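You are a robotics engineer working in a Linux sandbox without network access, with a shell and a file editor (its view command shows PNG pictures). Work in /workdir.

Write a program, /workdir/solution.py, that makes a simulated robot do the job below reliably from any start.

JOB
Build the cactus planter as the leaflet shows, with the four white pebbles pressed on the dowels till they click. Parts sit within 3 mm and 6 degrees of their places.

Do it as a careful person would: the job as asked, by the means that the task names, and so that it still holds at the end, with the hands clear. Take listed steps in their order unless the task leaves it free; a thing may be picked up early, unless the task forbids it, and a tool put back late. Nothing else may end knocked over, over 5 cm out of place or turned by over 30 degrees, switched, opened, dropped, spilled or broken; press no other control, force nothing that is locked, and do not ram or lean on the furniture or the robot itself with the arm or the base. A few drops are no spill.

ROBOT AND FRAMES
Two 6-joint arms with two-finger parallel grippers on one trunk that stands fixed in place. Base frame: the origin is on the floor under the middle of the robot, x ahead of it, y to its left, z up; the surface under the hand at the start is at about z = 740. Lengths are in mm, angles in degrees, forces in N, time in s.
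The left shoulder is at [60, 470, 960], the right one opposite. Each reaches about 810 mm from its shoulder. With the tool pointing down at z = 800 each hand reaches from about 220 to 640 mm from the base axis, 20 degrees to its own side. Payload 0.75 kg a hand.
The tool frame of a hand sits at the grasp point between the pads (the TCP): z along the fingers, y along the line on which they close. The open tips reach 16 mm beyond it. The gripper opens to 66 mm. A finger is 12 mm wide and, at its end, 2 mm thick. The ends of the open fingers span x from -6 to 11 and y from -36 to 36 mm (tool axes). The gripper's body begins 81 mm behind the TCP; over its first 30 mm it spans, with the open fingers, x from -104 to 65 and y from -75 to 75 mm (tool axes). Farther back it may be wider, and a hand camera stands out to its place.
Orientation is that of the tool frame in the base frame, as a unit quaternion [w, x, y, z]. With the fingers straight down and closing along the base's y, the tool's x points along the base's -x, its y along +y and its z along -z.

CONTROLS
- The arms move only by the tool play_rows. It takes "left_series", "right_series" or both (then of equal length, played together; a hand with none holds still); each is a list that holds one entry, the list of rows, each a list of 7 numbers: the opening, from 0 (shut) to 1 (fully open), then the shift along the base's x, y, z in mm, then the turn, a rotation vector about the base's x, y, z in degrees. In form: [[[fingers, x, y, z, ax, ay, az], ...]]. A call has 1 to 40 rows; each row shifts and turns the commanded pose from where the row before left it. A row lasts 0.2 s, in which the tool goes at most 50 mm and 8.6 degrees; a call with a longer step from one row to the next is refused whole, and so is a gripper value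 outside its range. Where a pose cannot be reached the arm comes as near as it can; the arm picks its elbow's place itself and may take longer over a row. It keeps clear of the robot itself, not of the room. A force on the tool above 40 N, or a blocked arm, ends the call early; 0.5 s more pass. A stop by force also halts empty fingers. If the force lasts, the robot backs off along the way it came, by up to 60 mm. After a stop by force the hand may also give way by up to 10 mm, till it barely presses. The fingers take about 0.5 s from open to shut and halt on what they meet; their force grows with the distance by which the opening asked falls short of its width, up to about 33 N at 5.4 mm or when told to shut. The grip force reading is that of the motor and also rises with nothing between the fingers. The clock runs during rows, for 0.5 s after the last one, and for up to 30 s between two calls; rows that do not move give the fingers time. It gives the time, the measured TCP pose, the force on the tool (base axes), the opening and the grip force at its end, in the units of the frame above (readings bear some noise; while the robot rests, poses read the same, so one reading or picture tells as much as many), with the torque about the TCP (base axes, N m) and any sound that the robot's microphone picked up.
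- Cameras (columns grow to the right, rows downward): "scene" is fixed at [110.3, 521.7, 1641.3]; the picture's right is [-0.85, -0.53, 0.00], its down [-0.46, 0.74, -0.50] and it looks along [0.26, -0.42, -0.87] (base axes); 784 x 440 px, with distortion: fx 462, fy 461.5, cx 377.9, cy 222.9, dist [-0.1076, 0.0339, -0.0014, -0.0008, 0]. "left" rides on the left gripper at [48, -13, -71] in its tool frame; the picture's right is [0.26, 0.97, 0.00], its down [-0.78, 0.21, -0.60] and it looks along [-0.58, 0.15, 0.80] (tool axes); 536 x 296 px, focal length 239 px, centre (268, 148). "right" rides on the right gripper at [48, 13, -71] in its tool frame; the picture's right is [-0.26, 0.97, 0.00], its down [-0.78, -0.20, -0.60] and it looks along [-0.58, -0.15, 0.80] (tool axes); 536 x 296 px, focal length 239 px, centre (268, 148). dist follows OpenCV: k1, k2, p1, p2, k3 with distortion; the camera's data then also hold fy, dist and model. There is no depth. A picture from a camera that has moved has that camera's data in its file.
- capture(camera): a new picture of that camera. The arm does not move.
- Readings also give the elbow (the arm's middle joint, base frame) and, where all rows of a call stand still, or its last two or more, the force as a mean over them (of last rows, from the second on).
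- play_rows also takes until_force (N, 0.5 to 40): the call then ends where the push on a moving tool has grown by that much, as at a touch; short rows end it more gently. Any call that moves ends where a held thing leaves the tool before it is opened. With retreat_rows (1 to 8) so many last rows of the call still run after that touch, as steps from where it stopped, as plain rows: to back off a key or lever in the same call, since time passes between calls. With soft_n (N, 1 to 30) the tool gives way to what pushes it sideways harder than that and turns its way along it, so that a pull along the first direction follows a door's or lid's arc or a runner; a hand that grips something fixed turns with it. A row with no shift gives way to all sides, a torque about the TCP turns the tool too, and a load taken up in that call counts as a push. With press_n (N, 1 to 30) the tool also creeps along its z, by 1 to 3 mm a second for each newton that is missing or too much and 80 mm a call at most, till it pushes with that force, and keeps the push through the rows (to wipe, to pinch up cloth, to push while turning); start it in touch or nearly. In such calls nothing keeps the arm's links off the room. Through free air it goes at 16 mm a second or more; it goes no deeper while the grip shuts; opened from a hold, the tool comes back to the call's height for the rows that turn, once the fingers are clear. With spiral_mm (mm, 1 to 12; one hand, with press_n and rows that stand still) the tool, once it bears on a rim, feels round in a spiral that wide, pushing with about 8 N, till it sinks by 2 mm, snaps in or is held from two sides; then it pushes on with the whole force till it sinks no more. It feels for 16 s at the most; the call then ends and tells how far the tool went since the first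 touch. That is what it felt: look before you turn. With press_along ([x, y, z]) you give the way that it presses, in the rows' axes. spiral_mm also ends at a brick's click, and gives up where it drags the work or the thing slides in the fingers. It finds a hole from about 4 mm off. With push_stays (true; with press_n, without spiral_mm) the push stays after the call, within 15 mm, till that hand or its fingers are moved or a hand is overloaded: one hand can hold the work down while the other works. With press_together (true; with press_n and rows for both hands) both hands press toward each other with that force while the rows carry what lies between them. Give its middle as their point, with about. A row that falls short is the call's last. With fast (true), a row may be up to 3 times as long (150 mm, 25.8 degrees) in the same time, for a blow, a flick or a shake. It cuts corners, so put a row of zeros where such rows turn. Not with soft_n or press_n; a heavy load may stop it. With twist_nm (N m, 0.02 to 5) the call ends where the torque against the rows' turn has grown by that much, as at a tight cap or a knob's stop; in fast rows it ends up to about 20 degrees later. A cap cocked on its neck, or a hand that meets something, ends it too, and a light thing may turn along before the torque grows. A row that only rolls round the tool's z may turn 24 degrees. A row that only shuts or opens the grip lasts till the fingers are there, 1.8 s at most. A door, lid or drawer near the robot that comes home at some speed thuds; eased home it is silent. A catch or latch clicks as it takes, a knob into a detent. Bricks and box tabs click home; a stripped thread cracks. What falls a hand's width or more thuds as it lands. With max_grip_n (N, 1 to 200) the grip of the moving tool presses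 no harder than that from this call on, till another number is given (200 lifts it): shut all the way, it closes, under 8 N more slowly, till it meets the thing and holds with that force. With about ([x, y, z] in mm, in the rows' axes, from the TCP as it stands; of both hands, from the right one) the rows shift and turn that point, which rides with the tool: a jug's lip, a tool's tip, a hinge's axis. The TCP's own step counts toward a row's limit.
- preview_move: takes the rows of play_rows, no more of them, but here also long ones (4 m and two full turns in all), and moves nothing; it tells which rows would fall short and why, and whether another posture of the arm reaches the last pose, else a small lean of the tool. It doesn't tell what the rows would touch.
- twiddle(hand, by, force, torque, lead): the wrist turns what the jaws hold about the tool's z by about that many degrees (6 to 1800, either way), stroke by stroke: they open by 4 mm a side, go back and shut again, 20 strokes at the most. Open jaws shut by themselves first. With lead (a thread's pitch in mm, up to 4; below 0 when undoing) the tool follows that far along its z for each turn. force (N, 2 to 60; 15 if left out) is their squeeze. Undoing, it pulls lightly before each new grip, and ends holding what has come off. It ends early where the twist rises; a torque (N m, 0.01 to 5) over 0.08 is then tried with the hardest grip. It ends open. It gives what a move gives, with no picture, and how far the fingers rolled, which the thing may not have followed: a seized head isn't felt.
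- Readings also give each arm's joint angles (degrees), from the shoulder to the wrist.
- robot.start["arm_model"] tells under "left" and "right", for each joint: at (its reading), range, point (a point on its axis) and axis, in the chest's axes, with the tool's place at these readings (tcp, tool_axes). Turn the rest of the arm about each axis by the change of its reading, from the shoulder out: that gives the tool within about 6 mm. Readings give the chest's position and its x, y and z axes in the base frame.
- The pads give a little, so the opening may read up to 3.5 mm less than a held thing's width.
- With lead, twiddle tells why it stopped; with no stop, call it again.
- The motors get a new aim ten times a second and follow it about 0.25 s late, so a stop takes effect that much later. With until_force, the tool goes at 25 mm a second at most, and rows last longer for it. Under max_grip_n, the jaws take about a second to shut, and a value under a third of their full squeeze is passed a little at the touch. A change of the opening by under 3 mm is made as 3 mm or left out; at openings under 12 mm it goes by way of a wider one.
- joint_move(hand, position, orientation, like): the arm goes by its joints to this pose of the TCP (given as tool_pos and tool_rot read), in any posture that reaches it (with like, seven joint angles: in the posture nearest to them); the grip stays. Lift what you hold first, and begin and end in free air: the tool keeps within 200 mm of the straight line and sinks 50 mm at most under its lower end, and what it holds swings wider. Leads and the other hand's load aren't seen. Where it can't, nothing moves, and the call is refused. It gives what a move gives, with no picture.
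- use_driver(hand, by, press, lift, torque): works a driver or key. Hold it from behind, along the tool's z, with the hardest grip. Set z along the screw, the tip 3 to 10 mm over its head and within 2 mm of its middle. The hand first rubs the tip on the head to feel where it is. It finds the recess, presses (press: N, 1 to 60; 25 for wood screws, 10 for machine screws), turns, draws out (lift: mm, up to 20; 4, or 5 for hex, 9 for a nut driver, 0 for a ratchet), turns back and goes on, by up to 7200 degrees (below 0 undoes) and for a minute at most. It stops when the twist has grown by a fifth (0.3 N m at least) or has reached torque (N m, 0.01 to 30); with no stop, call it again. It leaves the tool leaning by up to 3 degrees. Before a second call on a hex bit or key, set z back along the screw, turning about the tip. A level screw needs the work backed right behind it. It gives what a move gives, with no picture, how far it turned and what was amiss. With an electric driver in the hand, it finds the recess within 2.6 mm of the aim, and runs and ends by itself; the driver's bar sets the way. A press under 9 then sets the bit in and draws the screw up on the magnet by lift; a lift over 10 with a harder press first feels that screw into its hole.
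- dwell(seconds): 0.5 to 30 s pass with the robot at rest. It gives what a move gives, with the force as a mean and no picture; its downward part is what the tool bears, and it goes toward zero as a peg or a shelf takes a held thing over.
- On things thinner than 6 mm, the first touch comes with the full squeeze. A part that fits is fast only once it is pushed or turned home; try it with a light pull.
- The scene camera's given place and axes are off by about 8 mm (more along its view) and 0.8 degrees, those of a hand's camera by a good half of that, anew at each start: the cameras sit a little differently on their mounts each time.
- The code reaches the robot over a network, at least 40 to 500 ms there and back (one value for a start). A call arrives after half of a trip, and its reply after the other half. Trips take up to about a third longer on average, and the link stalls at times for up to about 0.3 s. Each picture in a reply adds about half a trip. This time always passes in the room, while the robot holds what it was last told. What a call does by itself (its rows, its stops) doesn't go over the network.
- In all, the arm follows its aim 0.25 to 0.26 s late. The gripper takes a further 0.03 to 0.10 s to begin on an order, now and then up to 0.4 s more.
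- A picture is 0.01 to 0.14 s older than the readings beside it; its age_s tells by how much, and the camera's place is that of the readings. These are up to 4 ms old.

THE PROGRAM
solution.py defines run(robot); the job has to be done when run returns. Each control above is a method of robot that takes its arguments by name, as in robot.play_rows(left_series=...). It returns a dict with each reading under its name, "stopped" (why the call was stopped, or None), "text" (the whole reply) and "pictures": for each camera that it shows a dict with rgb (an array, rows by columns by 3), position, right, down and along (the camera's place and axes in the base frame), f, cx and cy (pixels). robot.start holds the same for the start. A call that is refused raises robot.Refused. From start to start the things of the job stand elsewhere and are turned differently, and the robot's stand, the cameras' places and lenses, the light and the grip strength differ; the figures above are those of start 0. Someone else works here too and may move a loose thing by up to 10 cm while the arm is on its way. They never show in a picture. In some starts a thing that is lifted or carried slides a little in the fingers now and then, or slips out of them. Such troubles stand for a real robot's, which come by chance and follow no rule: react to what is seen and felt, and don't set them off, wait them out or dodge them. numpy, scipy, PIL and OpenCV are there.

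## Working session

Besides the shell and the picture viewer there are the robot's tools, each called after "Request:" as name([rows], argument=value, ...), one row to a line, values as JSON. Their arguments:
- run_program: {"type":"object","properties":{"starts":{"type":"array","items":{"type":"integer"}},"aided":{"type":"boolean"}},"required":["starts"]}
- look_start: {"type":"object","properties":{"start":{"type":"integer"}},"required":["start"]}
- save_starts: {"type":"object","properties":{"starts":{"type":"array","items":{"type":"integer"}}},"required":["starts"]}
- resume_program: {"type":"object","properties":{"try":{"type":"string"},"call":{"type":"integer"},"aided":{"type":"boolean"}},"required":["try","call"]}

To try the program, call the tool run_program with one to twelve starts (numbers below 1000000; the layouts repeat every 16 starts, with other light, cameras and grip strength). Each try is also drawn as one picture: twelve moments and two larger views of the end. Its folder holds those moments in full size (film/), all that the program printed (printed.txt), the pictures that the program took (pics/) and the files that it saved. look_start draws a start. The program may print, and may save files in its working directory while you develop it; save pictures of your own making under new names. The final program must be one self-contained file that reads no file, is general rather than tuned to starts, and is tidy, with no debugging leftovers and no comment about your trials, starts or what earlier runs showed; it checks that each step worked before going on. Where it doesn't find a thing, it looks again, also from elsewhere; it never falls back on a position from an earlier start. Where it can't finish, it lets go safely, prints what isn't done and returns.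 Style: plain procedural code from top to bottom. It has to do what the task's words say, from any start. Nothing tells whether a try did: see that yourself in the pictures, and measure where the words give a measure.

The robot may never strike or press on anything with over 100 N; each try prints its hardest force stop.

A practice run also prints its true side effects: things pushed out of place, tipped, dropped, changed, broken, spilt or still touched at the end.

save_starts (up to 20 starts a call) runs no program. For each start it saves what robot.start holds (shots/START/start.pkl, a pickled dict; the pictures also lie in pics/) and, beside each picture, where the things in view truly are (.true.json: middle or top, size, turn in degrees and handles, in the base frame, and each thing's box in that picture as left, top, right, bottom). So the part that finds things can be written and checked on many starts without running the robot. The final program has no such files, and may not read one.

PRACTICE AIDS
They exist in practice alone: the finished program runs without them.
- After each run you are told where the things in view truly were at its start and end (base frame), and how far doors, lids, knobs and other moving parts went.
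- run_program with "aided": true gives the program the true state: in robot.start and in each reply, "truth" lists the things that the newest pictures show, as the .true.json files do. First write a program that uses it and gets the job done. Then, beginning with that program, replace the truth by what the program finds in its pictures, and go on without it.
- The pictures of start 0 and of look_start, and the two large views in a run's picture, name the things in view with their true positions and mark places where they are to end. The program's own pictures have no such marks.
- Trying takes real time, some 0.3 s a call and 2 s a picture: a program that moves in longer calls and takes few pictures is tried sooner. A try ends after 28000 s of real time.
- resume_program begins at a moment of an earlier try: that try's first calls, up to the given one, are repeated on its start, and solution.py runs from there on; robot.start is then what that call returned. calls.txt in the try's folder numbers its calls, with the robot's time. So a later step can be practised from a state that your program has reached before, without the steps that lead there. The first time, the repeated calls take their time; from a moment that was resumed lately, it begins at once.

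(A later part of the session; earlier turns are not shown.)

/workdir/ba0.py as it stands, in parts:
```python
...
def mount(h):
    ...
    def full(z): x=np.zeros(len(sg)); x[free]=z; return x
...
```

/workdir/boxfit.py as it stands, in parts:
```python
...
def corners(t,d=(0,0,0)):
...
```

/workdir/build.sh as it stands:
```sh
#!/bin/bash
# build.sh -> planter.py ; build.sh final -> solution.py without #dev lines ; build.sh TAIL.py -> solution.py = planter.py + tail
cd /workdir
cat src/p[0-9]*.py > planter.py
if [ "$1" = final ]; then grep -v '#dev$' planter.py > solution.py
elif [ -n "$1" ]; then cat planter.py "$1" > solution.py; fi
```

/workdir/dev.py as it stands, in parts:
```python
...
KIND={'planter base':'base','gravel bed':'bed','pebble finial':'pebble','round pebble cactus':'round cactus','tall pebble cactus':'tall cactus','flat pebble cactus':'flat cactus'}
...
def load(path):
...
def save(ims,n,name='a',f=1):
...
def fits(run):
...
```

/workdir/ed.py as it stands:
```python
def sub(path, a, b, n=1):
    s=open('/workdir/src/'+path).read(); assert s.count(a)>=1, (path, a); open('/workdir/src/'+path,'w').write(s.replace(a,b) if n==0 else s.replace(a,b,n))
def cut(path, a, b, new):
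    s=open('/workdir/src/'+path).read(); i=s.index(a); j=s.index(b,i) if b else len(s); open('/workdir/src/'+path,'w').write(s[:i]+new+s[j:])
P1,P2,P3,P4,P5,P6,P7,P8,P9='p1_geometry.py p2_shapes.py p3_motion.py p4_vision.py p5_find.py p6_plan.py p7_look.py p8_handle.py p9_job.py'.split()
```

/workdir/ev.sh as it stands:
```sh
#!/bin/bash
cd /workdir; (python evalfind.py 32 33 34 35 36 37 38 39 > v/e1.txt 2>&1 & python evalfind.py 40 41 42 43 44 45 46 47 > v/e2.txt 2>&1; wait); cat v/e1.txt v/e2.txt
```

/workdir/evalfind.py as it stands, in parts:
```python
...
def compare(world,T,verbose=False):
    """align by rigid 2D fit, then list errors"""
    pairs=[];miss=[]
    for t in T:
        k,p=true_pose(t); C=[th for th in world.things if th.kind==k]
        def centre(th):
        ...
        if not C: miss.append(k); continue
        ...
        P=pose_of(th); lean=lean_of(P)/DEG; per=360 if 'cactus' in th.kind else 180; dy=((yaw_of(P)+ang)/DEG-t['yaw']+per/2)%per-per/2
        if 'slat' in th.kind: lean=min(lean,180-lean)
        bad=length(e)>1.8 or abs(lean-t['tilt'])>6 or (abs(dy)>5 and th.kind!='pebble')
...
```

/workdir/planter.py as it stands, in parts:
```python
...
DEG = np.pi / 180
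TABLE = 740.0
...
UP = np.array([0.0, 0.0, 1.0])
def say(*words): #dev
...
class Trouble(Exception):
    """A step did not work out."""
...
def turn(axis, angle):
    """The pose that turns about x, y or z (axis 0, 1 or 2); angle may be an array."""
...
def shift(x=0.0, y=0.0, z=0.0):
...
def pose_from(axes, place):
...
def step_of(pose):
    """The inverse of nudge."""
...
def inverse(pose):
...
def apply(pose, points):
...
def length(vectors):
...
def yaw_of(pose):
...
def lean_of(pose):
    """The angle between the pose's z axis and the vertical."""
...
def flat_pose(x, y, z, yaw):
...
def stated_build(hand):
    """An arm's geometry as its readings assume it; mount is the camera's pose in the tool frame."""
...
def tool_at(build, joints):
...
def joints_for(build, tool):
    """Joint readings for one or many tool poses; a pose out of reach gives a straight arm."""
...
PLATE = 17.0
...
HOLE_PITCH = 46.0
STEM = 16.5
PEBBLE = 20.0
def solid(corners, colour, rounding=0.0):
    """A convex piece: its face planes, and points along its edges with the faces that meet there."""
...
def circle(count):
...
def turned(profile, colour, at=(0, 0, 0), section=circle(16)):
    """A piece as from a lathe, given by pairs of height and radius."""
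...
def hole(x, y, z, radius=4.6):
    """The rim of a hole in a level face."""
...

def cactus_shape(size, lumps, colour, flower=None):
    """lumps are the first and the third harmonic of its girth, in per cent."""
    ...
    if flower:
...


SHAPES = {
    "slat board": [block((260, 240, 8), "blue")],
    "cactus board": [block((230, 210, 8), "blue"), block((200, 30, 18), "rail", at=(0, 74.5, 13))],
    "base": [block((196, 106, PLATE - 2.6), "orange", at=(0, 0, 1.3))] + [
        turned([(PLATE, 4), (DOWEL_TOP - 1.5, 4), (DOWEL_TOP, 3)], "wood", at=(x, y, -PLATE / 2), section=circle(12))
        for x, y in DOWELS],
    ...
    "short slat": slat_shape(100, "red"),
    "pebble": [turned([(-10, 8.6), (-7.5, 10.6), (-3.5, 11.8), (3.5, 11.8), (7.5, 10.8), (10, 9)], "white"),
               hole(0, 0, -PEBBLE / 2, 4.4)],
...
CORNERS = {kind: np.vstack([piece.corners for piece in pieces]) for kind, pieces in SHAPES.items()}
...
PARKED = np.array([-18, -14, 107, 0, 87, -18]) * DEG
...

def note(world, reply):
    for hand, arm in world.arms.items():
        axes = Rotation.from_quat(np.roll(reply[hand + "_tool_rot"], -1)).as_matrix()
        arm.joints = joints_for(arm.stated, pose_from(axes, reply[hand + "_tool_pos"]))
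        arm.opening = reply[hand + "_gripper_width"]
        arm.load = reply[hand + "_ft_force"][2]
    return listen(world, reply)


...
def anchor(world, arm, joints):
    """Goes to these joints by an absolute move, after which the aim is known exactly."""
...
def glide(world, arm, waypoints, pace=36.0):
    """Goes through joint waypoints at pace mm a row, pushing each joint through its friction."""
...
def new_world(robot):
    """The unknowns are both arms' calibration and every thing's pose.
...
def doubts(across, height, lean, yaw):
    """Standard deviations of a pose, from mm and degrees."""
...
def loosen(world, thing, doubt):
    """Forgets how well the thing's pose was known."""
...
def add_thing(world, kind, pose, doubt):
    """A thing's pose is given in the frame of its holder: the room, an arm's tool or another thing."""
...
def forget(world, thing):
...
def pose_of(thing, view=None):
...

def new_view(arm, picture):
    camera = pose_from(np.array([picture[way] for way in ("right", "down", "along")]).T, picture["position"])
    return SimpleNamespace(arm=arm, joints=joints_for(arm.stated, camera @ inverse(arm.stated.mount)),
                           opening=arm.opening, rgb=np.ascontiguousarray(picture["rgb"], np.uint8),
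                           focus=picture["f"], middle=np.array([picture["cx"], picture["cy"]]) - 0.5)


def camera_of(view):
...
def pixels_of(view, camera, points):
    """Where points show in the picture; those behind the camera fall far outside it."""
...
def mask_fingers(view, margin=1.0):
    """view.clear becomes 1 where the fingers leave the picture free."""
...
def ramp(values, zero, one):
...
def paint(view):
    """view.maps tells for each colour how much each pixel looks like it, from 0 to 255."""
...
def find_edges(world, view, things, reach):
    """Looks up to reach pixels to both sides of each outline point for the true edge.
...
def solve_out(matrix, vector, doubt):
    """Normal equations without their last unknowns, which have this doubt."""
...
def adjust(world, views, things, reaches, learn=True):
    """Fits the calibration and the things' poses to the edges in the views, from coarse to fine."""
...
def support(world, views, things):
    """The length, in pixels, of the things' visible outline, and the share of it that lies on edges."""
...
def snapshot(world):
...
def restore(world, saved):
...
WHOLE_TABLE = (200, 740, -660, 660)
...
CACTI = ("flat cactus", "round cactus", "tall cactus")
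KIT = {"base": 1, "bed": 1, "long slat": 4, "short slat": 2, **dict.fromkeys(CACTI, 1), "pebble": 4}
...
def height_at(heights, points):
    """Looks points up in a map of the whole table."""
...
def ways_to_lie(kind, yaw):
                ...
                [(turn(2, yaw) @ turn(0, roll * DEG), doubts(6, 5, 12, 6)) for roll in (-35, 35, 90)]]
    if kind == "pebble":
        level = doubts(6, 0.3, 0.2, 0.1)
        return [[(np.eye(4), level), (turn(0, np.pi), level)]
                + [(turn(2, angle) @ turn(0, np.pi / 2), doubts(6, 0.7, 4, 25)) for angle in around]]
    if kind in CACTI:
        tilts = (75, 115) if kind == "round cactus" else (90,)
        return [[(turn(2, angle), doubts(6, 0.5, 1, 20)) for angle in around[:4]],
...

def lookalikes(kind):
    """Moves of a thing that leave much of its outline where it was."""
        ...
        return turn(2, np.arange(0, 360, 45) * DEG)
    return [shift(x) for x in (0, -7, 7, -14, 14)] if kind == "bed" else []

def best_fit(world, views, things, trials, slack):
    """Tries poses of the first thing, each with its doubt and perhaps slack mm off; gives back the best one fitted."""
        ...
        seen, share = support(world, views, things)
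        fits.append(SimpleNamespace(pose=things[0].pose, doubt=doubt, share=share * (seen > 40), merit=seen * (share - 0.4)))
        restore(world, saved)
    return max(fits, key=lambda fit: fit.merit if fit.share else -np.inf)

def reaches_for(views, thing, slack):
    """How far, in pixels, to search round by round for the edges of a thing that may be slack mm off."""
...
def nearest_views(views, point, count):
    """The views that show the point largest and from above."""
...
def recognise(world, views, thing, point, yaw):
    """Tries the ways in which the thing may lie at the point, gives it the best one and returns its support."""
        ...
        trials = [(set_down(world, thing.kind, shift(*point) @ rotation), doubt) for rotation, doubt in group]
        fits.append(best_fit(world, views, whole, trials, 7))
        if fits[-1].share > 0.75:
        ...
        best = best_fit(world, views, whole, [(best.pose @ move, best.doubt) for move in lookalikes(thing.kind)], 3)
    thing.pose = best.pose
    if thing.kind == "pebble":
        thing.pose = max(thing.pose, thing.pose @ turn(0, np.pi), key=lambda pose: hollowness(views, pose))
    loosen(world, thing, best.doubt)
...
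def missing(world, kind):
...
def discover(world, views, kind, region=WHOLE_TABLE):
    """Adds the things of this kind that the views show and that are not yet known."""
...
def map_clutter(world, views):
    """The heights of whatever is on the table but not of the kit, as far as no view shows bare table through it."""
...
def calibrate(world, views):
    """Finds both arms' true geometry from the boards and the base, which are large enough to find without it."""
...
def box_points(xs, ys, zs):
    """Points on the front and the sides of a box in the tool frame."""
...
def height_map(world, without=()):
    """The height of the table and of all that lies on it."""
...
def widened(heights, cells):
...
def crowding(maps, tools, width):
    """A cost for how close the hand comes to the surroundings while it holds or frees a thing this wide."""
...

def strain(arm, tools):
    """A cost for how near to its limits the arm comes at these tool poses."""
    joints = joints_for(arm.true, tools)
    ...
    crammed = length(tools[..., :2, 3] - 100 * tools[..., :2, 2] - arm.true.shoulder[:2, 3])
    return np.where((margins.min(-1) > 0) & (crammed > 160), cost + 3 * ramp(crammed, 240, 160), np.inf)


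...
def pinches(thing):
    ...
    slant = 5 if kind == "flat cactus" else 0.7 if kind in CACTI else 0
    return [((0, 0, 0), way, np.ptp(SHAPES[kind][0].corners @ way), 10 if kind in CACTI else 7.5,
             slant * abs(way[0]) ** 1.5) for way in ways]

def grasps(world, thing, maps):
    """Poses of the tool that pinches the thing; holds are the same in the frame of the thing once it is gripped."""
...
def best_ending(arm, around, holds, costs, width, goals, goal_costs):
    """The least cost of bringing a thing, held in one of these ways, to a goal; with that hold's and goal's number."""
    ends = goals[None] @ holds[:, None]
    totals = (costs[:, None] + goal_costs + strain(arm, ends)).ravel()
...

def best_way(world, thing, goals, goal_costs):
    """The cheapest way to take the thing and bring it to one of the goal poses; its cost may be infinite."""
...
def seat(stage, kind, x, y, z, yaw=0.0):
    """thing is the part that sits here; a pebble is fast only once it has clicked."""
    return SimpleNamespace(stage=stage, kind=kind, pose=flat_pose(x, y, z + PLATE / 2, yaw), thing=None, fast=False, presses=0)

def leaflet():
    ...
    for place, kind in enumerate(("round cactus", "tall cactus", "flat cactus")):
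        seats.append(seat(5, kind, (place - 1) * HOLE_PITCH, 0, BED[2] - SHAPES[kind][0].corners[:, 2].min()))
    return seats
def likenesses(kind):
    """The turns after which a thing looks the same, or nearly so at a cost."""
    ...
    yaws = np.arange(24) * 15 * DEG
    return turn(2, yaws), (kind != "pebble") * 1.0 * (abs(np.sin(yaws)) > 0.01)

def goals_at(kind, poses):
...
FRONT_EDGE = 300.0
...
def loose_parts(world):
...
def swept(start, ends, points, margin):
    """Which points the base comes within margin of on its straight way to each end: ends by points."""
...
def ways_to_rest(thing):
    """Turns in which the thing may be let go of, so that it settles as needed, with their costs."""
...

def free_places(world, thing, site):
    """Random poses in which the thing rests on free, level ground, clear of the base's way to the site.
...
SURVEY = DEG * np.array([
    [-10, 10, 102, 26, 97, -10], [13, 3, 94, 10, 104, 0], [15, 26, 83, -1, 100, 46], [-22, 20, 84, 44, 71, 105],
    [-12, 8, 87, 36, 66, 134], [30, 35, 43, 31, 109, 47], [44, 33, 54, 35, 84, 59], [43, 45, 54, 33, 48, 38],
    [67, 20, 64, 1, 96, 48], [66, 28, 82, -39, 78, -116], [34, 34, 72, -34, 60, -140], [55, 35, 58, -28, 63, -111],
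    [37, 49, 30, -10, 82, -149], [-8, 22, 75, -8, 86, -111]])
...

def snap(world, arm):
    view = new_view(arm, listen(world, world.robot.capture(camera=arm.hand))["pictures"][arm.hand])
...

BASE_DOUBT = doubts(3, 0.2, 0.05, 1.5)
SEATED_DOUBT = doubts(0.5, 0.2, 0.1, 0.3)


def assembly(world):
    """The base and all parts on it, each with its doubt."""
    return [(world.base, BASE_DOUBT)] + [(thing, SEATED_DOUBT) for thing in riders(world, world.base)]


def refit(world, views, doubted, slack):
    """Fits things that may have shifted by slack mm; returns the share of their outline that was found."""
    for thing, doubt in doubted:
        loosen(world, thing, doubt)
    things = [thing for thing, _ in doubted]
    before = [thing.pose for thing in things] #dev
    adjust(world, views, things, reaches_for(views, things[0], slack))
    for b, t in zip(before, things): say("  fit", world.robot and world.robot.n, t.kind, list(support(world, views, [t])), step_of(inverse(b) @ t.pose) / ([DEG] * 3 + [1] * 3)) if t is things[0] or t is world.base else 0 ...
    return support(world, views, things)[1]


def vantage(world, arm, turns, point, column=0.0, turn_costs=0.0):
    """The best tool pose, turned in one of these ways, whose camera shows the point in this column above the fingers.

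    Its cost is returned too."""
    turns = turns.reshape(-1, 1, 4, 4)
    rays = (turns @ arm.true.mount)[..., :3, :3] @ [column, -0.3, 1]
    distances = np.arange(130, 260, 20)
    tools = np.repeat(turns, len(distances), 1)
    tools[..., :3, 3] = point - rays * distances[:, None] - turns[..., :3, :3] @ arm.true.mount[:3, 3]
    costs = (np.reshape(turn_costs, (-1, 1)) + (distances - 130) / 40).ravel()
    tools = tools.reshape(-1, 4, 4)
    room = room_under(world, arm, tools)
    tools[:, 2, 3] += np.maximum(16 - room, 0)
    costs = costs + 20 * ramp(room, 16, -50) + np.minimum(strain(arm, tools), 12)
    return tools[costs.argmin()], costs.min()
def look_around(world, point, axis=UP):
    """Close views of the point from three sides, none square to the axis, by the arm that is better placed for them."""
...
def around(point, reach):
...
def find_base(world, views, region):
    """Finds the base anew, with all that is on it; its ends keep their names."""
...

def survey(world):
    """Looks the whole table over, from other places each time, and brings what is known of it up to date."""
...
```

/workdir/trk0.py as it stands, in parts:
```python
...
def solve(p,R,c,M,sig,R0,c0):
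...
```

```bash
cd /workdir; cat > lump4.py <<'E'
from dev import *
import planter, collections
planter.say=lambda *a:0
from lump2 import mk
START=pickle.load(open('runs/025_start66/log.pkl','rb'))[2]
def collect():
    out=[]
    for run in sorted(glob.glob('runs/025_*')):
        L=devlog.load(run+'/log.pkl'); states=sorted(int(p.split('_')[-1][:-4]) for p in glob.glob(run+'/state_*.pkl')); cur=None; ids=[]
        for n,(name,kw,r,t) in enumerate(L):
            s=max([x for x in states if x<=n],default=None)
            if s is None: continue
            if s!=cur: w=pickle.load(open(f'{run}/state_{s}.pkl','rb')); cur=s
            if 'left_tool_pos' in r: note(w,r)
            for h,p in r['pictures'].items():
                v=new_view(w.arms[h],p); cam=camera_of(v)
                for t in r['truth']:
                    if t['name']=='pebble finial' and t['tilt']<=1 and t['centre'][2]<760:
                        c=np.array(t['centre']); d=length(cam[:3,3]-c); px=pixels_of(v,cam,c)
                        if d<165 and 120<px[0]<416 and 25<px[1]<130 and v.opening>30:
                            if not hasattr(v,'clear'): mask_fingers(v)
                            out.append(dict(run=run[-2:],n=n,truth=t,cam=cam,rgb=v.rgb,clear=v.clear.astype(np.float16),opening=v.opening,d=d,px=px,hand=h,table=w.arms[h].table_colour,focus=v.focus,middle=v.middle))
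    pickle.dump(out,open('v/pebbles.pkl','wb')); return out
D=pickle.load(open('v/pebbles.pkl','rb')) if os.path.exists('v/pebbles.pkl') else collect()
if __name__=='__main__':
    print(len(D),collections.Counter(tuple(o['truth']['size']) for o in D))
    ims=[]
    for o in sorted(D,key=lambda o:o['d'])[:96:3]:
        im=cv2.getRectSubPix(o['rgb'][...,::-1].copy(),(76,76),(float(o['px'][0]),float(o['px'][1]))); ims.append(cv2.resize(im,None,fx=2.6,fy=2.6,interpolation=cv2.INTER_CUBIC))
    save(ims,8)
E
python lump4.py
```

```text
215 Counter({(25.0, 23.0, 20.0): 215})
```

View /workdir/v/a.png

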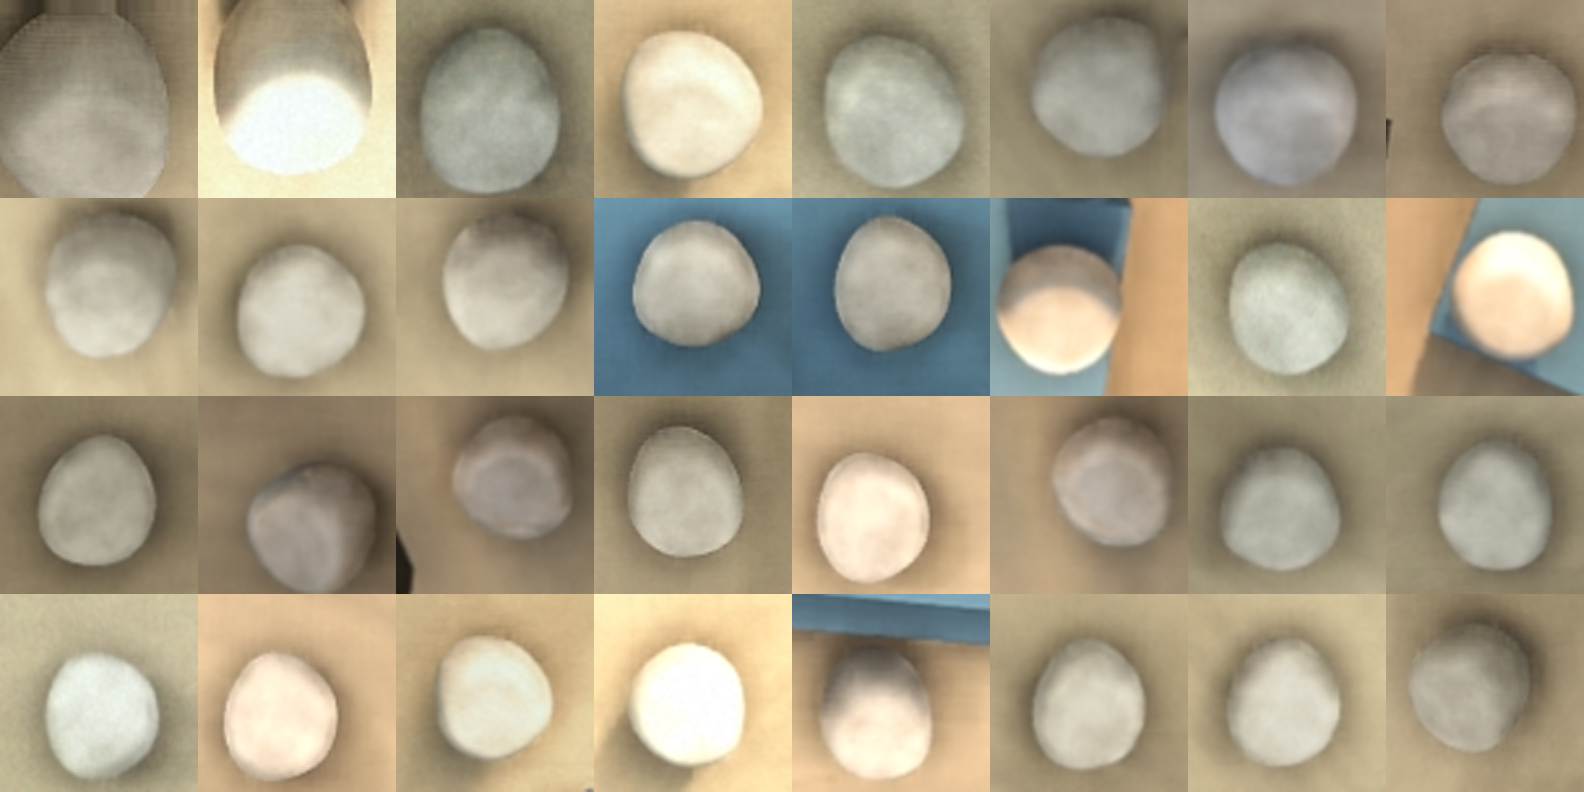

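```bash
cd /workdir; cat > lump5.py <<'E'
from lump4 import *
N=24; A=np.arange(N)*2*np.pi/N
Z=np.array([-10,-8.5,-6,-2,2,6,8.5,10]); R0=np.array([8.6,9.9,11.1,11.8,11.8,11.2,10.1,9])/11.8
def verts(x):
    r=x[:8]; h=x[8:]; f=1+h[0]*np.cos(3*A)+h[1]*np.sin(3*A)+h[2]*np.sin(2*A)
    return np.dstack([r[:,None]*f*np.cos(A)*12.3,r[:,None]*f*np.sin(A)*(11.3+h[3]),Z[:,None]+0*A]).reshape(-1,3)
x0=np.r_[R0,0,0,0,0]; x=x0.copy(); sd=np.r_[np.full(8,.1),.05,.05,.03,1]; items=[]
for o in D:
    v=mk(o); w=new_world(SimpleNamespace(start=START)); w.arms={'a':v.arm}; w.spread[:40,:40]=np.eye(40)*1e-12; t=o['truth']
    items.append((w,v,add_thing(w,'pebble',flat_pose(*t['centre'],t['yaw']*DEG),doubts(2,2,.1,.1)),o))
for it in range(4):
    SHAPES['pebble']=[solid(verts(x),'white')]; E=[]
    for w,v,th,o in items:
        loosen(w,th,doubts(3,1,.1,.1)); adjust(w,[v],[th],[12,8,6,3.9,3] if it==0 else [3.9,3,2],False)
        seen,o['share']=support(w,[v],[th])
        if o['share']<.4 or seen<60: continue
        e=find_edges(w,v,[th],2.5); m=e.trust>.3
        E.append((v,camera_of(v),th.pose.copy(),e.normals[m],((e.pixels+e.normals*e.off[:,None])*e.normals).sum(1)[m],e.scale[m],np.sqrt(e.trust*np.minimum(e.span/3,1))[m],o))
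    def res(P,item,dp):
        v,cam,pose,n,d,sc,wt,o=item; return ((pixels_of(v,cam,apply(shift(*dp[:3])@pose,P))@n.T).max(0)-d)/sc+dp[3]
    for gn in range(2):
        P0=verts(x); Ps=[verts(x+np.eye(len(x))[i]*sd[i]*.05) for i in range(len(x))]; M=np.diag(sd**-2.); b=(x-x0)/sd**2; allr=[]
        for item in E:
            wt=item[6]; z=np.zeros(4); r=res(P0,item,z); allr.append(r)
            J=np.column_stack([(res(P,item,z)-r)/(s*.05) for P,s in zip(Ps,sd)]+[(res(P0,item,np.eye(4)[i]*.05)-r)/.05 for i in range(4)])
            W2=wt**2/(1+(r/.6)**2)**2/.5**2/3
            m,s=solve_out(J.T@(J*W2[:,None]),J.T@(W2*r),np.array([1.,1.,.5,.1])); M+=m; b+=s
        x=x-np.linalg.solve(M,b)
    print(len(E),'mad %.3f'%np.median(abs(np.concatenate(allr))),'share',np.percentile([o['share'] for o in D],[10,50,90]),x[:8],x[8:]*100,np.ptp(verts(x),axis=0))
E
python lump5.py
```

```text
206 mad 0.170 share [0.6  0.87 0.96] [0.69 0.83 0.94 1.   1.   0.95 0.85 0.75] [-0.1   3.09 -0.16  8.73] [24.64 22.81 20.  ]
209 mad 0.124 share [0.68 0.91 1.  ] [0.7  0.83 0.94 1.   1.   0.95 0.86 0.75] [-0.13  3.56 -0.17 10.34] [24.7 22.9 20. ]
210 mad 0.118 share [0.69 0.91 1.  ] [0.7  0.83 0.94 1.01 1.01 0.95 0.86 0.75] [-0.09  3.59 -0.1   9.38] [24.74 22.91 20.  ]
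210 mad 0.114 share [0.69 0.9  1.  ] [0.7  0.83 0.94 1.01 1.01 0.95 0.86 0.75] [-0.1   3.6  -0.09  8.79] [24.75 22.91 20.  ]
```

```bash
cd /workdir; cat > e3.py <<'E'
from ed import *
cut(P2,"def cactus_shape(","SHAPES = {",'''def stone(size, lumps, profile, colour):
    """A lumpy oval piece; lumps are the first and the third harmonic of its girth, in per cent."""
    girth = 1 + np.c_[circle(24)[:, :2], np.tile(circle(8)[:, :2], (3, 1))] @ lumps / 100
    return turned(np.array(profile) * [size[2] / 2, 1], colour, section=circle(24) * girth[:, None] * size / 2)


def pebble_shape():
    profile = [(-1, 0.71), (-0.85, 0.84), (-0.6, 0.94), (-0.2, 1), (0.2, 1), (0.6, 0.95), (0.85, 0.85), (1, 0.74)]
    return [stone((24.7, 22.9, PEBBLE), (0, 0, 0, 3.6), profile, "white"), hole(0, 0, -PEBBLE / 2, 4.4)]


def cactus_shape(size, lumps, colour, flower=None):
    profile = [(-1, 0.75), (-0.9, 0.85), (-0.7, 0.94), (-0.4, 0.99), (0, 1), (0.4, 0.94), (0.7, 0.79), (0.9, 0.57), (1, 0.34)]
    pieces = [stone(size, lumps, profile, colour),
              turned([(-STEM, 3.4), (1 - STEM, 3.95), (0, 3.95)], "wood", at=-UP * size[2] / 2)]
    if flower:
        pieces.append(turned([(0, 2.6), (4.5, 7)], flower, at=UP * size[2] / 2))
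    return pieces


''')
cut(P2,'    "pebble": [turned','    "bed"','    "pebble": pebble_shape(),\n')
cut(P5,'''    if kind == "pebble":
        level = doubts''','''    if kind in CACTI:
        tilts''','''    if kind == "pebble":
        return [[(turn(2, angle), level) for angle in around[:4]],
                [(turn(2, angle) @ turn(0, np.pi / 2), doubts(6, 0.7, 8, 20)) for angle in around[:4]]]
''')
sub(P5,'''    if kind in CACTI:
        return turn(2, np.arange(0, 360''','''    if kind in STONES:
        return turn(2, np.arange(0, 360''')
sub(P5,'KIT = {','STONES = (*CACTI, "pebble")\nKIT = {')
cut(P5,"        fits.append(best_fit(world, views, whole, trials, 7))","    thing.pose = best.pose",'''        best = best_fit(world, views, whole, trials, 7)
        if len(lookalikes(thing.kind)) and best.share > 0.3:
            best = best_fit(world, views, whole, [(best.pose @ move, best.doubt) for move in lookalikes(thing.kind)], 3)
        fits.append(best)
        if best.share > 0.8 and thing.kind != "pebble":
            break
    best = max(fits, key=lambda fit: fit.merit)
    say("   fits", [fit.share for fit in fits], [fit.merit for fit in fits]) #dev
''')
sub(P5,'''        fits.append(SimpleNamespace(pose=things[0].pose, doubt=doubt, share=share * (seen > 40), merit=seen * (share - 0.4)))
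        restore(world, saved)
    return max(fits, key=lambda fit: fit.merit if fit.share else -np.inf)''','''        share, merit = (share, seen * (share - 0.4)) if seen > 40 else (0.0, -np.inf)
        fits.append(SimpleNamespace(pose=things[0].pose, doubt=doubt, share=share, merit=merit))
        restore(world, saved)
    return max(fits, key=lambda fit: fit.merit)''')
sub(P5,"thing.pose @ turn(0, np.pi), key","thing.pose @ turn(1, np.pi), key")
s=open('evalfind.py').read()
s=s.replace("if 'slat' in th.kind: lean","if 'slat' in th.kind or th.kind=='pebble' and 0: lean")
open('evalfind.py','w').write(s)
E
python e3.py; ./build.sh; time ./ev.sh
```

```text
32 cpu 4+16 rms 0.41 off [-2.5 -2.4 -0.1] [] 0 ['pebble e0.5 lean87/0 yaw8 z0.6']
33 cpu 4+14 rms 0.46 off [ 3.7 -1.8 -0. ] [] 0 ['pebble e0.1 lean82/0 yaw37 z0.2']
34 cpu 3+14 rms 1.29 off [-6.   0.5  0.4] [] 0 ['short slat e2.0 lean9/9 yaw0 z-1.0', 'tall cactus e0.9 lean1/1 yaw180 z-0.5', 'pebble e2.2 lean86/0 yaw-54 z-0.1']
35 cpu 3+13 rms 0.69 off [-3.5 -2.4 -0.3] [] 0 ['pebble e0.9 lean88/0 yaw-61 z-0.2', 'pebble e0.2 lean88/0 yaw59 z-0.6']
36 cpu 3+13 rms 0.67 off [-3.9  0.9  0.3] [] 0 ['pebble e1.2 lean86/0 yaw-10 z0.8']
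37 cpu 3+15 rms 1.13 off [-1.1 -2.3 -0.4] [] 0 ['pebble e2.8 lean81/0 yaw-50 z0.4']
38 cpu 3+13 rms 1.20 off [-2.4  0.9  0.1] [] 0 ['tall cactus e1.6 lean0/0 yaw-5 z-0.4', 'pebble e1.8 lean71/9 yaw-72 z-0.1', 'pebble e1.3 lean98/0 yaw-53 z-1.3']
39 cpu 3+13 rms 0.79 off [-6.9  3.2  0.1] [] 0 []
40 cpu 4+14 rms 1.01 off [-1.3  3.1  0.4] [] 0 ['round cactus e1.5 lean0/0 yaw10 z-0.7']
41 cpu 4+14 rms 0.83 off [-5.4 -5.  -0.6] [] 0 ['pebble e1.6 lean84/0 yaw-28 z-0.4']
42 cpu 3+14 rms 1.21 off [ 1.5 -2.3 -0.2] [] 0 ['round cactus e2.2 lean1/0 yaw2 z-1.2', 'tall cactus e1.3 lean0/0 yaw-8 z-0.6', 'slat board e2.3 lean0/0 yaw-0 z0.1']
43 cpu 3+13 rms 0.53 off [1.2 0.8 0.1] [] 0 []
44 cpu 3+12 rms 0.91 off [-6.2  2.7  0.2] [] 0 ['tall cactus e0.6 lean1/0 yaw5 z0.2', 'pebble e1.5 lean93/0 yaw-69 z-0.6', 'pebble e1.3 lean84/0 yaw65 z-0.6', 'pebble e1.6 lean80/0 yaw-66 z-0.4']
45 cpu 3+13 rms 1.24 off [-2.5 -1.7 -0.5] [] 0 ['long slat e2.0 lean9/10 yaw-0 z-0.7', 'pebble e0.7 lean96/0 yaw62 z-0.0', 'pebble e0.4 lean90/0 yaw88 z-0.5', 'slat board e2.1 lean0/0 yaw-0 z0.1']
46 cpu 3+14 rms 0.70 off [-0.  -0.3 -0.2] [] 0 ['round cactus e0.8 lean1/0 yaw5 z-0.2']
47 cpu 3+14 rms 0.76 off [-0.9 -0.9  0. ] [] 0 ['pebble e0.4 lean81/0 yaw60 z-0.5', 'pebble e1.0 lean92/0 yaw-77 z-0.6']
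real	2m20.945s
user	4m34.264s
sys	0m0.301s
```

```bash
cd /workdir; cat > studies.py <<'E'
"""collects triples of close views (as in study) with the truth: v/studies.pkl"""
from dev import *
def collect():
    out=[]
    for run in sorted(glob.glob('runs/025_*')+glob.glob('runs/024_*')+glob.glob('runs/020_*')):
        L=devlog.load(run+'/log.pkl'); states=sorted(int(p.split('_')[-1][:-4]) for p in glob.glob(run+'/state_*.pkl')); cur=None; row=[]
        for n,(name,kw,r,t) in enumerate(L):
            s=max([x for x in states if x<=n],default=None)
            if s is None: continue
            if s!=cur: w=pickle.load(open(f'{run}/state_{s}.pkl','rb')); cur=s
            if 'left_tool_pos' in r: note(w,r)
            for h,p in r['pictures'].items():
                v=new_view(w.arms[h],p); cam=camera_of(v); ts=[t for t in r['truth'] if 'pebble' in t['name'] or 'bed' in t['name']]
                t=min(ts,key=lambda t:length(pixels_of(v,cam,np.array(t['centre']))-[268,76]),default=None)
                if t is None or v.opening<62 or length(pixels_of(v,cam,np.array(t['centre']))-[268,76])>40 or length(cam[:3,3]-t['centre'])>280: row=[]; continue
                if row and (row[-1][1]['name']!=t['name'] or length(np.subtract(row[-1][1]['centre'],t['centre']))>3 or row[-1][0].arm is not v.arm): row=[]
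                row.append((v,t))
                if len(row)==3: out.append((run[5:],n,t,pickle.dumps((w,[v for v,_ in row])))); row=[]
    pickle.dump(out,open('v/studies.pkl','wb'))
if not os.path.exists('v/studies.pkl'): collect()
import planter,sys
lines=[]; planter.say=lambda *a:lines.append(a)
S=pickle.load(open('v/studies.pkl','rb')); print(len(S)); stat={}
for run,n,t,b in S:
    kind=KIND[t['name']]
    if kind not in sys.argv[1:] and not ('cacti' in sys.argv and kind in CACTI): continue
    w,views=pickle.loads(b)
    for v in views: mask_fingers(v); paint(v)
    th=min([x for x in w.things if x.kind==kind],key=lambda x:length(pose_of(x)[:2,3]-t['centre'][:2])); th.holder=None; lines.clear()
    t0=time.process_time(); point=np.array(t['centre'])+np.r_[np.random.default_rng(n).normal(0,2,2),0]
    if kind=='bed': point[:2]+=10*np.array([np.cos(t['yaw']*DEG),np.sin(t['yaw']*DEG)])
    share=recognise(w,views,th,point,t['yaw']*DEG); lean=lean_of(th.pose)/DEG; dy=(yaw_of(th.pose)/DEG-t['yaw']+180)%360-180
    C=CORNERS[kind]; e=apply(th.pose,(C.min(0)+C.max(0))/2)-t['centre']
    stat.setdefault(kind,[]).append((share,abs(dy),abs(lean-t['tilt']),time.process_time()-t0))
    if abs(lean-t['tilt'])>5 or t['tilt']>5 or abs(dy)>(6 if kind!='pebble' else 400) or share<.6 or kind=='bed': print(run,n,kind,'lean %.0f/%d dyaw %.0f'%(lean,t['tilt'],dy),e.round(1),np.round(lines[0][1],2),np.round(lines[0][2]))
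for k,a in stat.items(): print(k,len(a),np.percentile(a,[10,50,90],axis=0).T.round(2).tolist())
E
python studies.py bed; (python studies.py pebble > v/e1.txt & python studies.py cacti > v/e2.txt; wait); cat v/e1.txt v/e2.txt
```

```text
Traceback (most recent call last):
  File "/workdir/studies.py", line 20, in <module>
    if not os.path.exists('v/studies.pkl'): collect()
                                            ~~~~~~~^^
  File "/workdir/studies.py", line 11, in collect
    if 'left_tool_pos' in r: note(w,r)
                             ~~~~^^^^^
  File "/workdir/planter.py", line 306, in note
    return listen(world, reply)
  File "/workdir/planter.py", line 295, in listen
    world.clicks += any(word in str(reply.get("heard")) for word in ("snap", "click"))
    ^^^^^^^^^^^^
AttributeError: 'types.SimpleNamespace' object has no attribute 'clicks'
Traceback (most recent call last):
  File "/workdir/studies.py", line 20, in <module>
    if not os.path.exists('v/studies.pkl'): collect()
                                            ~~~~~~~^^
  File "/workdir/studies.py", line 11, in collect
    if 'left_tool_pos' in r: note(w,r)
                             ~~~~^^^^^
  File "/workdir/planter.py", line 306, in note
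    return listen(world, reply)
  File "/workdir/planter.py", line 295, in listen
    world.clicks += any(word in str(reply.get("heard")) for word in ("snap", "click"))
    ^^^^^^^^^^^^
AttributeError: 'types.SimpleNamespace' object has no attribute 'clicks'
Traceback (most recent call last):
  File "/workdir/studies.py", line 20, in <module>
    if not os.path.exists('v/studies.pkl'): collect()
                                            ~~~~~~~^^
  File "/workdir/studies.py", line 11, in collect
    if 'left_tool_pos' in r: note(w,r)
                             ~~~~^^^^^
  File "/workdir/planter.py", line 306, in note
    return listen(world, reply)
  File "/workdir/planter.py", line 295, in listen
    world.clicks += any(word in str(reply.get("heard")) for word in ("snap", "click"))
    ^^^^^^^^^^^^
AttributeError: 'types.SimpleNamespace' object has no attribute 'clicks'
```

```bash
cd /workdir; sed -i "s/'rb')); cur=s$/'rb')); cur=s; w.clicks=0/" studies.py; python studies.py bed; (python studies.py pebble > v/e1.txt & python studies.py cacti > v/e2.txt; wait); cat v/e1.txt v/e2.txt
```

```text
176
020_start48 98 bed lean 0/0 dyaw -2 [ -3.8 -13.8   0.1] [0.34] [-103.]
020_start51 80 bed lean 0/0 dyaw 0 [ 3.2  2.3 -0.2] [0.88] [908.]
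020_start53 92 bed lean 0/0 dyaw -1 [ -5.3 -13.9  -0.1] [0.29] [-200.]
020_start54 68 bed lean 0/0 dyaw -0 [-0.5 -0.7  0.2] [0.93] [1023.]
020_start58 80 bed lean 0/0 dyaw 1 [2.7 1.3 0.2] [0.37] [-54.]
020_start59 92 bed lean 0/0 dyaw -0 [-1.6 -1.   0.1] [0.78] [696.]
025_start65 885 bed lean 0/0 dyaw -0 [-2.4  1.3  0. ] [0.88] [752.]
025_start65 1007 bed lean 0/0 dyaw -0 [-2.9  1.5 -0. ] [0.88] [880.]
bed 8 [[0.33, 0.83, 0.9], [0.12, 0.27, 1.37], [0.07, 0.19, 0.29], [0.24, 0.31, 0.32]]
176
020_start54 80 pebble lean 0/9 dyaw -3 [-1.1 -0.3 -0.8] [0.89 0.64] [189. 113.]
020_start58 92 pebble lean 87/90 dyaw 2 [-3.2  2.6  0.8] [0.62 0.84] [ 84. 187.]
020_start59 80 pebble lean 180/180 dyaw 14 [-1.3 -0.   0.1] [0.78 0.64] [151.  98.]
024_start42 299 pebble lean 94/0 dyaw 36 [-0.6  2.3  0.1] [0.54 0.56] [62. 74.]
024_start42 355 pebble lean 88/90 dyaw 3 [-1.4  2.3  0.5] [0.63 0.77] [ 99. 181.]
024_start42 385 pebble lean 89/90 dyaw 0 [-0.1  0.7  0.6] [0.64 0.91] [100. 237.]
024_start42 417 pebble lean 90/90 dyaw 180 [-0.1  1.5 -0.4] [0.67 0.87] [117. 231.]
024_start42 449 pebble lean 180/180 dyaw 2 [-1.   0.9 -0. ] [0.97 0.75] [247. 161.]
024_start42 481 pebble lean 92/90 dyaw -179 [ 0.1  0.1 -1. ] [0.65 0.82] [109. 204.]
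024_start42 516 pebble lean 180/180 dyaw 0 [-2.4  2.  -0. ] [0.87 0.63] [205. 112.]
024_start42 544 pebble lean 89/90 dyaw 4 [-4.5  4.   0.5] [0.64 0.76] [105. 192.]
024_start42 574 pebble lean 180/180 dyaw -4 [-3.2  3.5  0. ] [0.81 0.58] [180.  93.]
024_start42 604 pebble lean 93/90 dyaw -0 [-4.2  4.5 -0.6] [0.55 0.8 ] [ 66. 191.]
024_start43 234 pebble lean 0/0 dyaw 4 [-2.  -1.8 -0.4] [0.53 0.47] [61. 36.]
024_start43 355 pebble lean 180/180 dyaw -4 [-1.3 -0.4 -0.3] [0.75 0.56] [152.  74.]
024_start43 384 pebble lean 92/90 dyaw -0 [-1.  -0.6  0.9] [0.74 0.82] [145. 233.]
025_start70 550 pebble lean 0/9 dyaw 3 [ 0.2 -2.3 -1. ] [0.83 0.62] [190. 109.]
pebble 114 [[0.75, 0.89, 0.98], [0.33, 1.57, 5.21], [0.01, 0.02, 0.05], [1.17, 1.22, 1.28]]
176
020_start48 104 tall cactus lean 98/99 dyaw 1 [2.7 3.3 0.3] [0.2  0.87] [-131.  463.]
020_start53 98 round cactus lean 119/119 dyaw 11 [0.6 1.3 0.3] [0.22 0.84] [-163.  406.]
025_start64 770 tall cactus lean 91/91 dyaw 0 [4.2 3.3 0.1] [0.14 0.9 ] [-172.  459.]
025_start65 1316 flat cactus lean 84/91 dyaw 1 [-2.2  1.2 -4.3] [0.3  0.68] [-53. 189.]
025_start65 1323 flat cactus lean 85/91 dyaw -2 [-1.1  2.7  0.1] [0.33 0.85] [-33. 305.]
025_start67 789 round cactus lean 1/0 dyaw 7 [3.5 2.  0.3] [0.85] [330.]
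025_start69 960 flat cactus lean 4/0 dyaw 177 [ 2.3  2.6 -0.9] [0.78 0.09] [ 275. -264.]
025_start69 1067 round cactus lean 118/119 dyaw 4 [ 2.1  2.7 -1.5] [0.23 0.85] [-155.  428.]
025_start69 1145 round cactus lean 118/119 dyaw 12 [ 2.9  2.5 -1.5] [0.22 0.87] [-169.  469.]
025_start69 1215 round cactus lean 118/119 dyaw 8 [ 2.9  2.6 -1.8] [0.24 0.89] [-156.  474.]
025_start69 1293 round cactus lean 56/119 dyaw -12 [ 9.5  2.4 -6.2] [0.26 0.55] [-135.  127.]
025_start71 758 flat cactus lean 2/0 dyaw -180 [ 5.7 -0.7 -0.1] [0.82] [297.]
round cactus 18 [[0.83, 0.89, 0.94], [0.71, 2.73, 11.42], [0.57, 0.66, 1.2], [0.63, 0.71, 2.09]]
flat cactus 20 [[0.81, 0.87, 0.91], [0.07, 0.79, 19.48], [0.11, 0.25, 4.39], [0.64, 0.68, 1.07]]
tall cactus 16 [[0.72, 0.83, 0.91], [0.75, 1.58, 3.01], [0.23, 0.35, 0.58], [0.61, 0.88, 1.19]]
```

```bash
cd /workdir; cat > e3.py <<'E'
from ed import *
# ---- motion
sub(P3,'''def note(world, reply):
    for hand, arm in world.arms.items():
        axes = Rotation.from_quat(np.roll(reply[hand + "_tool_rot"], -1)).as_matrix()
        arm.joints = joints_for(arm.stated, pose_from(axes, reply[hand + "_tool_pos"]))
''','''def note(world, reply):
    world.time = reply["time"]
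    for hand, arm in world.arms.items():
        axes = Rotation.from_quat(np.roll(reply[hand + "_tool_rot"], -1)).as_matrix()
        arm.joints = joints_for(arm.stated, pose_from(axes, reply[hand + "_tool_pos"]))
''')
sub(P4,'''def new_view(arm, picture):
    camera = pose_from(np.array([picture[way] for way in ("right", "down", "along")]).T, picture["position"])
    return SimpleNamespace(arm=arm, joints=joints_for(arm.stated, camera @ inverse(arm.stated.mount)),
''','''def stated_camera(picture):
    return pose_from(np.array([picture[way] for way in ("right", "down", "along")]).T, picture["position"])


def new_view(arm, picture):
    return SimpleNamespace(arm=arm, joints=joints_for(arm.stated, stated_camera(picture) @ inverse(arm.stated.mount)),
''')
# ---- finding
sub(P5,'''return [shift(x) for x in (0, -7, 7, -14, 14)] if kind == "bed" else []''','''return [shift(x, y) for x in (0, -7, 7, -14, 14) for y in (0, -7, 7)] if kind == "bed" else []''')
sub(P5,"best.share > 0.3:","best.share > (0.3 if thing.kind in STONES else 0.1):")
# ---- planning
sub(P6,'''def strain(arm, tools):
    """A cost for how near to its limits the arm comes at these tool poses."""''','''def strain(arm, tools):
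    """A cost for how near to its limits the arm comes at these tool poses; infinite where it cannot go."""''')
sub(P6,'''    return np.where((margins.min(-1) > 0) & (crammed > 160), cost + 3 * ramp(crammed, 240, 160), np.inf)
''','''    lowest = tools[..., 2, 3] + (tools[..., 2, :3] @ box_points((-104, 65, 2), (-75, 75, 2), (-81,)).T).min(-1)
    return np.where((margins.min(-1) > 0) & (crammed > 160) & (lowest > TABLE), cost + 3 * ramp(crammed, 240, 160), np.inf)


def strains(arm, holds, poses):
    """The strain with each of the holds on a thing at each of the poses."""
    batches = np.array_split(holds, len(holds) * len(poses) // 20000 + 1)
    return np.vstack([strain(arm, poses @ batch[:, None]) for batch in batches])
''')
cut(P6,'''    return [((0, 0, 0), way, np.ptp''','''def grasps(''','''    spans = [np.sort(SHAPES[kind][0].corners @ way)[[0, -1]] for way in ways]
    return [(way * span.mean(), way, np.ptp(span), 10 if kind in CACTI else 7.5, slant * abs(way[0]) ** 1.5)
            for way, span in zip(ways, spans)]


''')
cut(P6,'''    ends = goals[None] @ holds[:, None]''','''def best_way(''','''    totals = costs[:, None] + goal_costs + strains(arm, holds, goals)
    best = (np.inf, 0, 0)
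    for some in np.array_split(np.argsort(totals.ravel()), totals.size // 150 + 1)[:300]:
        i, j = np.divmod(some, len(goals))
        if totals[i[0], j[0]] >= best[0]:
            break
        full = totals[i, j] + crowding((around, around), goals[j] @ holds[i], width)
        best = min(best, (full.min(), i[full.argmin()], j[full.argmin()]))
    return best


''')
sub(P6,'''    """thing is the part that sits here; a pebble is fast only once it has clicked."""
    return SimpleNamespace(stage=stage, kind=kind, pose=flat_pose(x, y, z + PLATE / 2, yaw), thing=None, fast=False, presses=0)''',
'''    """thing is the part that sits here; it is done once it has clicked or been seen to sit right."""
    return SimpleNamespace(stage=stage, kind=kind, pose=flat_pose(x, y, z + PLATE / 2, yaw), thing=None, done=False, tries=0)''')
sub(P6,"BED[2] - SHAPES[kind][0].corners[:, 2].min()))","BED[2] + 1 - SHAPES[kind][0].corners[:, 2].min()))")
sub(P6,'''(kind != "pebble") * 1.0 * (abs''','''(kind != "pebble") * 3.0 * (abs''')
cut(P6,'def free_places(',None,'''def free_places(world, thing, site, rest):
    """Random poses, with costs, in which the thing lies turned so on free, level ground, clear of the base's way to the site."""
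    poses = turn(2, world.dice.uniform(0, 2 * np.pi, 2000)) @ rest
    poses[:, :2, 3] = world.dice.uniform((FRONT_EDGE, -450), (620, 450), (len(poses), 2))
    heights = height_map(world, [thing])
    ground = height_at(heights, poses[:, :3, 3])
    poses[:, 2, 3] = ground - (CORNERS[thing.kind] @ rest[2, :3]).min()
    points = np.vstack([piece.points for piece in SHAPES[thing.kind]])
    points = points[::len(points) // 50] @ np.swapaxes(poses[:, :3, :3], 1, 2) + poses[:, None, :3, 3]
    free = (ground < TABLE + 10) & (points[..., 0].min(1) > FRONT_EDGE)
    free &= (height_at(widened(heights, 4), points).max(1) < ground + 2) & (height_at(heights, points).min(1) > ground - 2)
    free[free] = ~swept(world.base.pose, site[None], points[free].reshape(-1, 3), 28).reshape(-1, points.shape[1]).any(1)
    if not free.any():
        raise Trouble(f"there is no room to put the {thing.kind} down")
    costs = 1.5 * (height_at(widened(heights, 9), points).max(1) > ground + 2)
    costs += length(poses[:, :3, 3] - pose_of(thing)[:3, 3]) / 300
    costs += 2 * (1 + poses[:, 0, 2]) * (abs(rest[2, 2]) < 0.6)  # it is best stood up if its foot points away
    return poses[free], costs[free]


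def onward_costs(world, thing, site, poses):
    """The cost of taking the part to a seat at the site from each of these poses, which differ in place and yaw alone."""
    saved = snapshot(world)
    others = loose_parts(world) if site is not world.base.pose else []
    world.base.pose, thing.pose, thing.holder = site, poses[0], None
    ground = np.full((1, 1), apply(poses[0], CORNERS[thing.kind])[:, 2].min())
    options, heights = grasps(world, thing, (ground, ground)), height_map(world, [thing, *others])
    restore(world, saved)
    goals, goal_costs = goals_at(thing.kind, [site @ seat.pose for seat in world.seats if seat.kind == thing.kind and not seat.thing])
    out = 30 + length(poses[:, :3, 3] - site[:3, 3]) / 30
    for arm in world.arms.values():
        totals = goal_costs + strains(arm, options.holds, goals)
        costs = options.costs + totals.min(1) + crowding((heights, heights), goals[totals.argmin(1)] @ options.holds, options.widths.max())
        usable = np.isfinite(costs)
        if usable.any():
            out = np.minimum(out, (costs[usable, None] + strains(arm, options.holds[usable], poses)).min(0))
    return out


def stopovers(world, thing, site):
    """Goals at which the part can be put down so that it can go on from there to a seat at the site; with costs."""
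    goals, costs = [], []
    for rest, rest_cost in zip(*ways_to_rest(thing)):
        poses, place_costs = free_places(world, thing, site, rest)
        onward = onward_costs(world, thing, site, poses if thing.kind in CACTI else poses @ inverse(rest))
        for likeness in [np.eye(4)] if thing.kind in STONES else likenesses(thing.kind)[0]:
            goals.append(poses @ likeness)
            costs.append(rest_cost + place_costs + onward)
    return np.concatenate(goals), np.concatenate(costs)
''')
# ---- looking
cut(P7,'BASE_DOUBT = doubts','def vantage(','''BASE_DOUBT = doubts(3, 0.2, 0.05, 1.5)
PLAY = [doubts(0.5, 0.2, 0.1, 0.3)] * 3 + [doubts(0.4, 0.8, 0.5, 4), doubts(1.5, 0.3, 0.1, 1), doubts(0.7, 0.4, 0.7, 2)]


def refit(world, views, doubted, slack):
    """Fits things, each with its doubt, that may have shifted by slack mm; returns the share of their outline that was found."""
    for thing, doubt in doubted:
        loosen(world, thing, doubt)
    things, saved, fits = [thing for thing, _ in doubted], snapshot(world), []
    before = [thing.pose for thing in things] #dev
    for reach in (slack, 0):
        restore(world, saved)
        adjust(world, views, things, reaches_for(views, things[0], reach))
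        fits.append((support(world, views, things)[1], snapshot(world)))
    share, best = max(fits, key=lambda fit: fit[0])
    restore(world, best)
    for b, t in zip(before, things): say("  fit", world.robot and world.robot.n, t.kind, list(support(world, views, [t])), step_of(inverse(b) @ t.pose) / ([DEG] * 3 + [1] * 3), [f[0] for f in fits]) if t is things[0] or t.kind == "bed" else 0 #dev
    return share


def refit_planter(world, views, slack):
    """Fits the base with all that sits on it; the seats of the cacti go with the bed."""
    seats = [seat for seat in world.seats if seat.thing and seat.thing.holder is world.base]
    for seat in seats:
        if seat.kind != "bed":
            seat.thing.pose = flat_pose(*seat.pose[:3, 3], yaw_of(seat.thing.pose if seat.kind in STONES else seat.pose))
    share = refit(world, views, [(world.base, BASE_DOUBT)] + [(seat.thing, PLAY[seat.stage]) for seat in seats], slack)
    for bed in [seat.thing for seat in seats if seat.kind == "bed"]:
        for seat, place in zip(world.seats[-3:], (-1, 0, 1)):
            seat.pose[:2, 3] = apply(bed.pose, [place * HOLE_PITCH, 0, 0])[:2]
    return share


''')
cut(P7,'def survey(',None,'''def confirm(world, seat, views):
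    """Whether these views, or else closer ones, show the seat's part in it; if not, the seat is empty again."""
    point = pose_of(seat.thing)[:3, 3]
    seen, share = support(world, nearest_views(views, point, 8), [seat.thing])
    say("  there", seat.kind, seen, share) #dev
    if seen < 60 or share < 0.55:
        views = look_around(world, point)
        if refit_planter(world, views, 4) < 0.4:
            raise Trouble("the planter is not where it was")
        seen, share = support(world, views, [seat.thing])
        say("  there? close", seat.kind, seen, share) #dev
    if seen > 60 and share < 0.45:
        forget(world, seat.thing)
        seat.thing = None
    return seat.thing is not None


def survey(world):
    """Looks the whole table over, from other places each time, and brings what is known of it up to date."""
    views = []
    for arm in world.arms.values():
        for joints in SURVEY:
            glide(world, arm, [joints + world.dice.uniform(-6, 6, 6) * [1, 0, 0, 1, 0, 2] * DEG * (world.surveys > 0)])
            views.append(snap(world, arm))
        glide(world, arm, [PARKED])
    world.surveys += 1
    if world.base is None:
        calibrate(world, views)
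    else:
        for view in views:
            mask_fingers(view)
            paint(view)
        if refit_planter(world, nearest_views(views, world.base.pose[:3, 3], 10), 8) < 0.55:
            find_base(world, views, WHOLE_TABLE)
    filled = [seat for seat in world.seats if seat.thing]
    for seat in filled:
        if seat.stage == filled[-1].stage or seat.kind == "pebble":
            confirm(world, seat, views)
    for thing in loose_parts(world):
        forget(world, thing)
    for kind in KIT:
        if kind == "pebble":
            map_clutter(world, views)
        discover(world, views, kind)
    if loose_parts(world):
        adjust(world, views, loose_parts(world), [3, 2])
    say("survey", world.robot.n, "emptied", str([seat.kind for seat in filled if not seat.thing]), "missing", str([kind for kind in KIT if missing(world, kind)])) #dev
''')
sub(P7,'''def snap(world, arm):''','''def wake(world):
    """Gives both arms a known aim, and reads where on the hands the cameras are said to sit."""
    for arm in world.arms.values():
        anchor(world, arm, arm.joints - np.array([0, 5, 0, 0, 0, 0]) * DEG)
    note(world, world.robot.dwell(seconds=4))
    for hand, arm in world.arms.items():
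        camera = stated_camera(world.robot.capture(camera=hand)["pictures"][hand])
        arm.stated.mount[:3, 3] = arm.true.mount[:3, 3] = apply(inverse(tool_at(arm.stated, arm.joints)), camera[:3, 3])
        say("mount", hand, arm.stated.mount[:3, 3] - stated_build(hand).mount[:3, 3]) #dev


def snap(world, arm):''')
E
python e3.py; grep -n "assembly\|SEATED_DOUBT\|\.fast\|presses\|free_places\|is_there" src/*.py | cut -c1-140
```

```text
src/p6_plan.py:301:def free_places(world, thing, site, rest):
src/p6_plan.py:344:        poses, place_costs = free_places(world, thing, site, rest)
src/p8_handle.py:150:    poses, costs, turn_costs = free_places(world, thing, world.base.pose)
src/p8_handle.py:178:    if refit(world, views, assembly(world), 5) < 0.4:
src/p8_handle.py:215:                seat.fast, seat.presses = thing.kind != "pebble" or world.clicks > clicks, 0
src/p8_handle.py:216:                refit(world, [look(world, arm)], assembly(world)[::-1], 3)
src/p8_handle.py:240:    refit(world, [look(world, arm)], assembly(world), 5)
src/p8_handle.py:243:    seat.presses += 1
src/p8_handle.py:260:            seat.fast = True
src/p9_job.py:77:    return [seat for seat in world.seats if seat.thing is None or not seat.fast and seat.presses < 2]
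```

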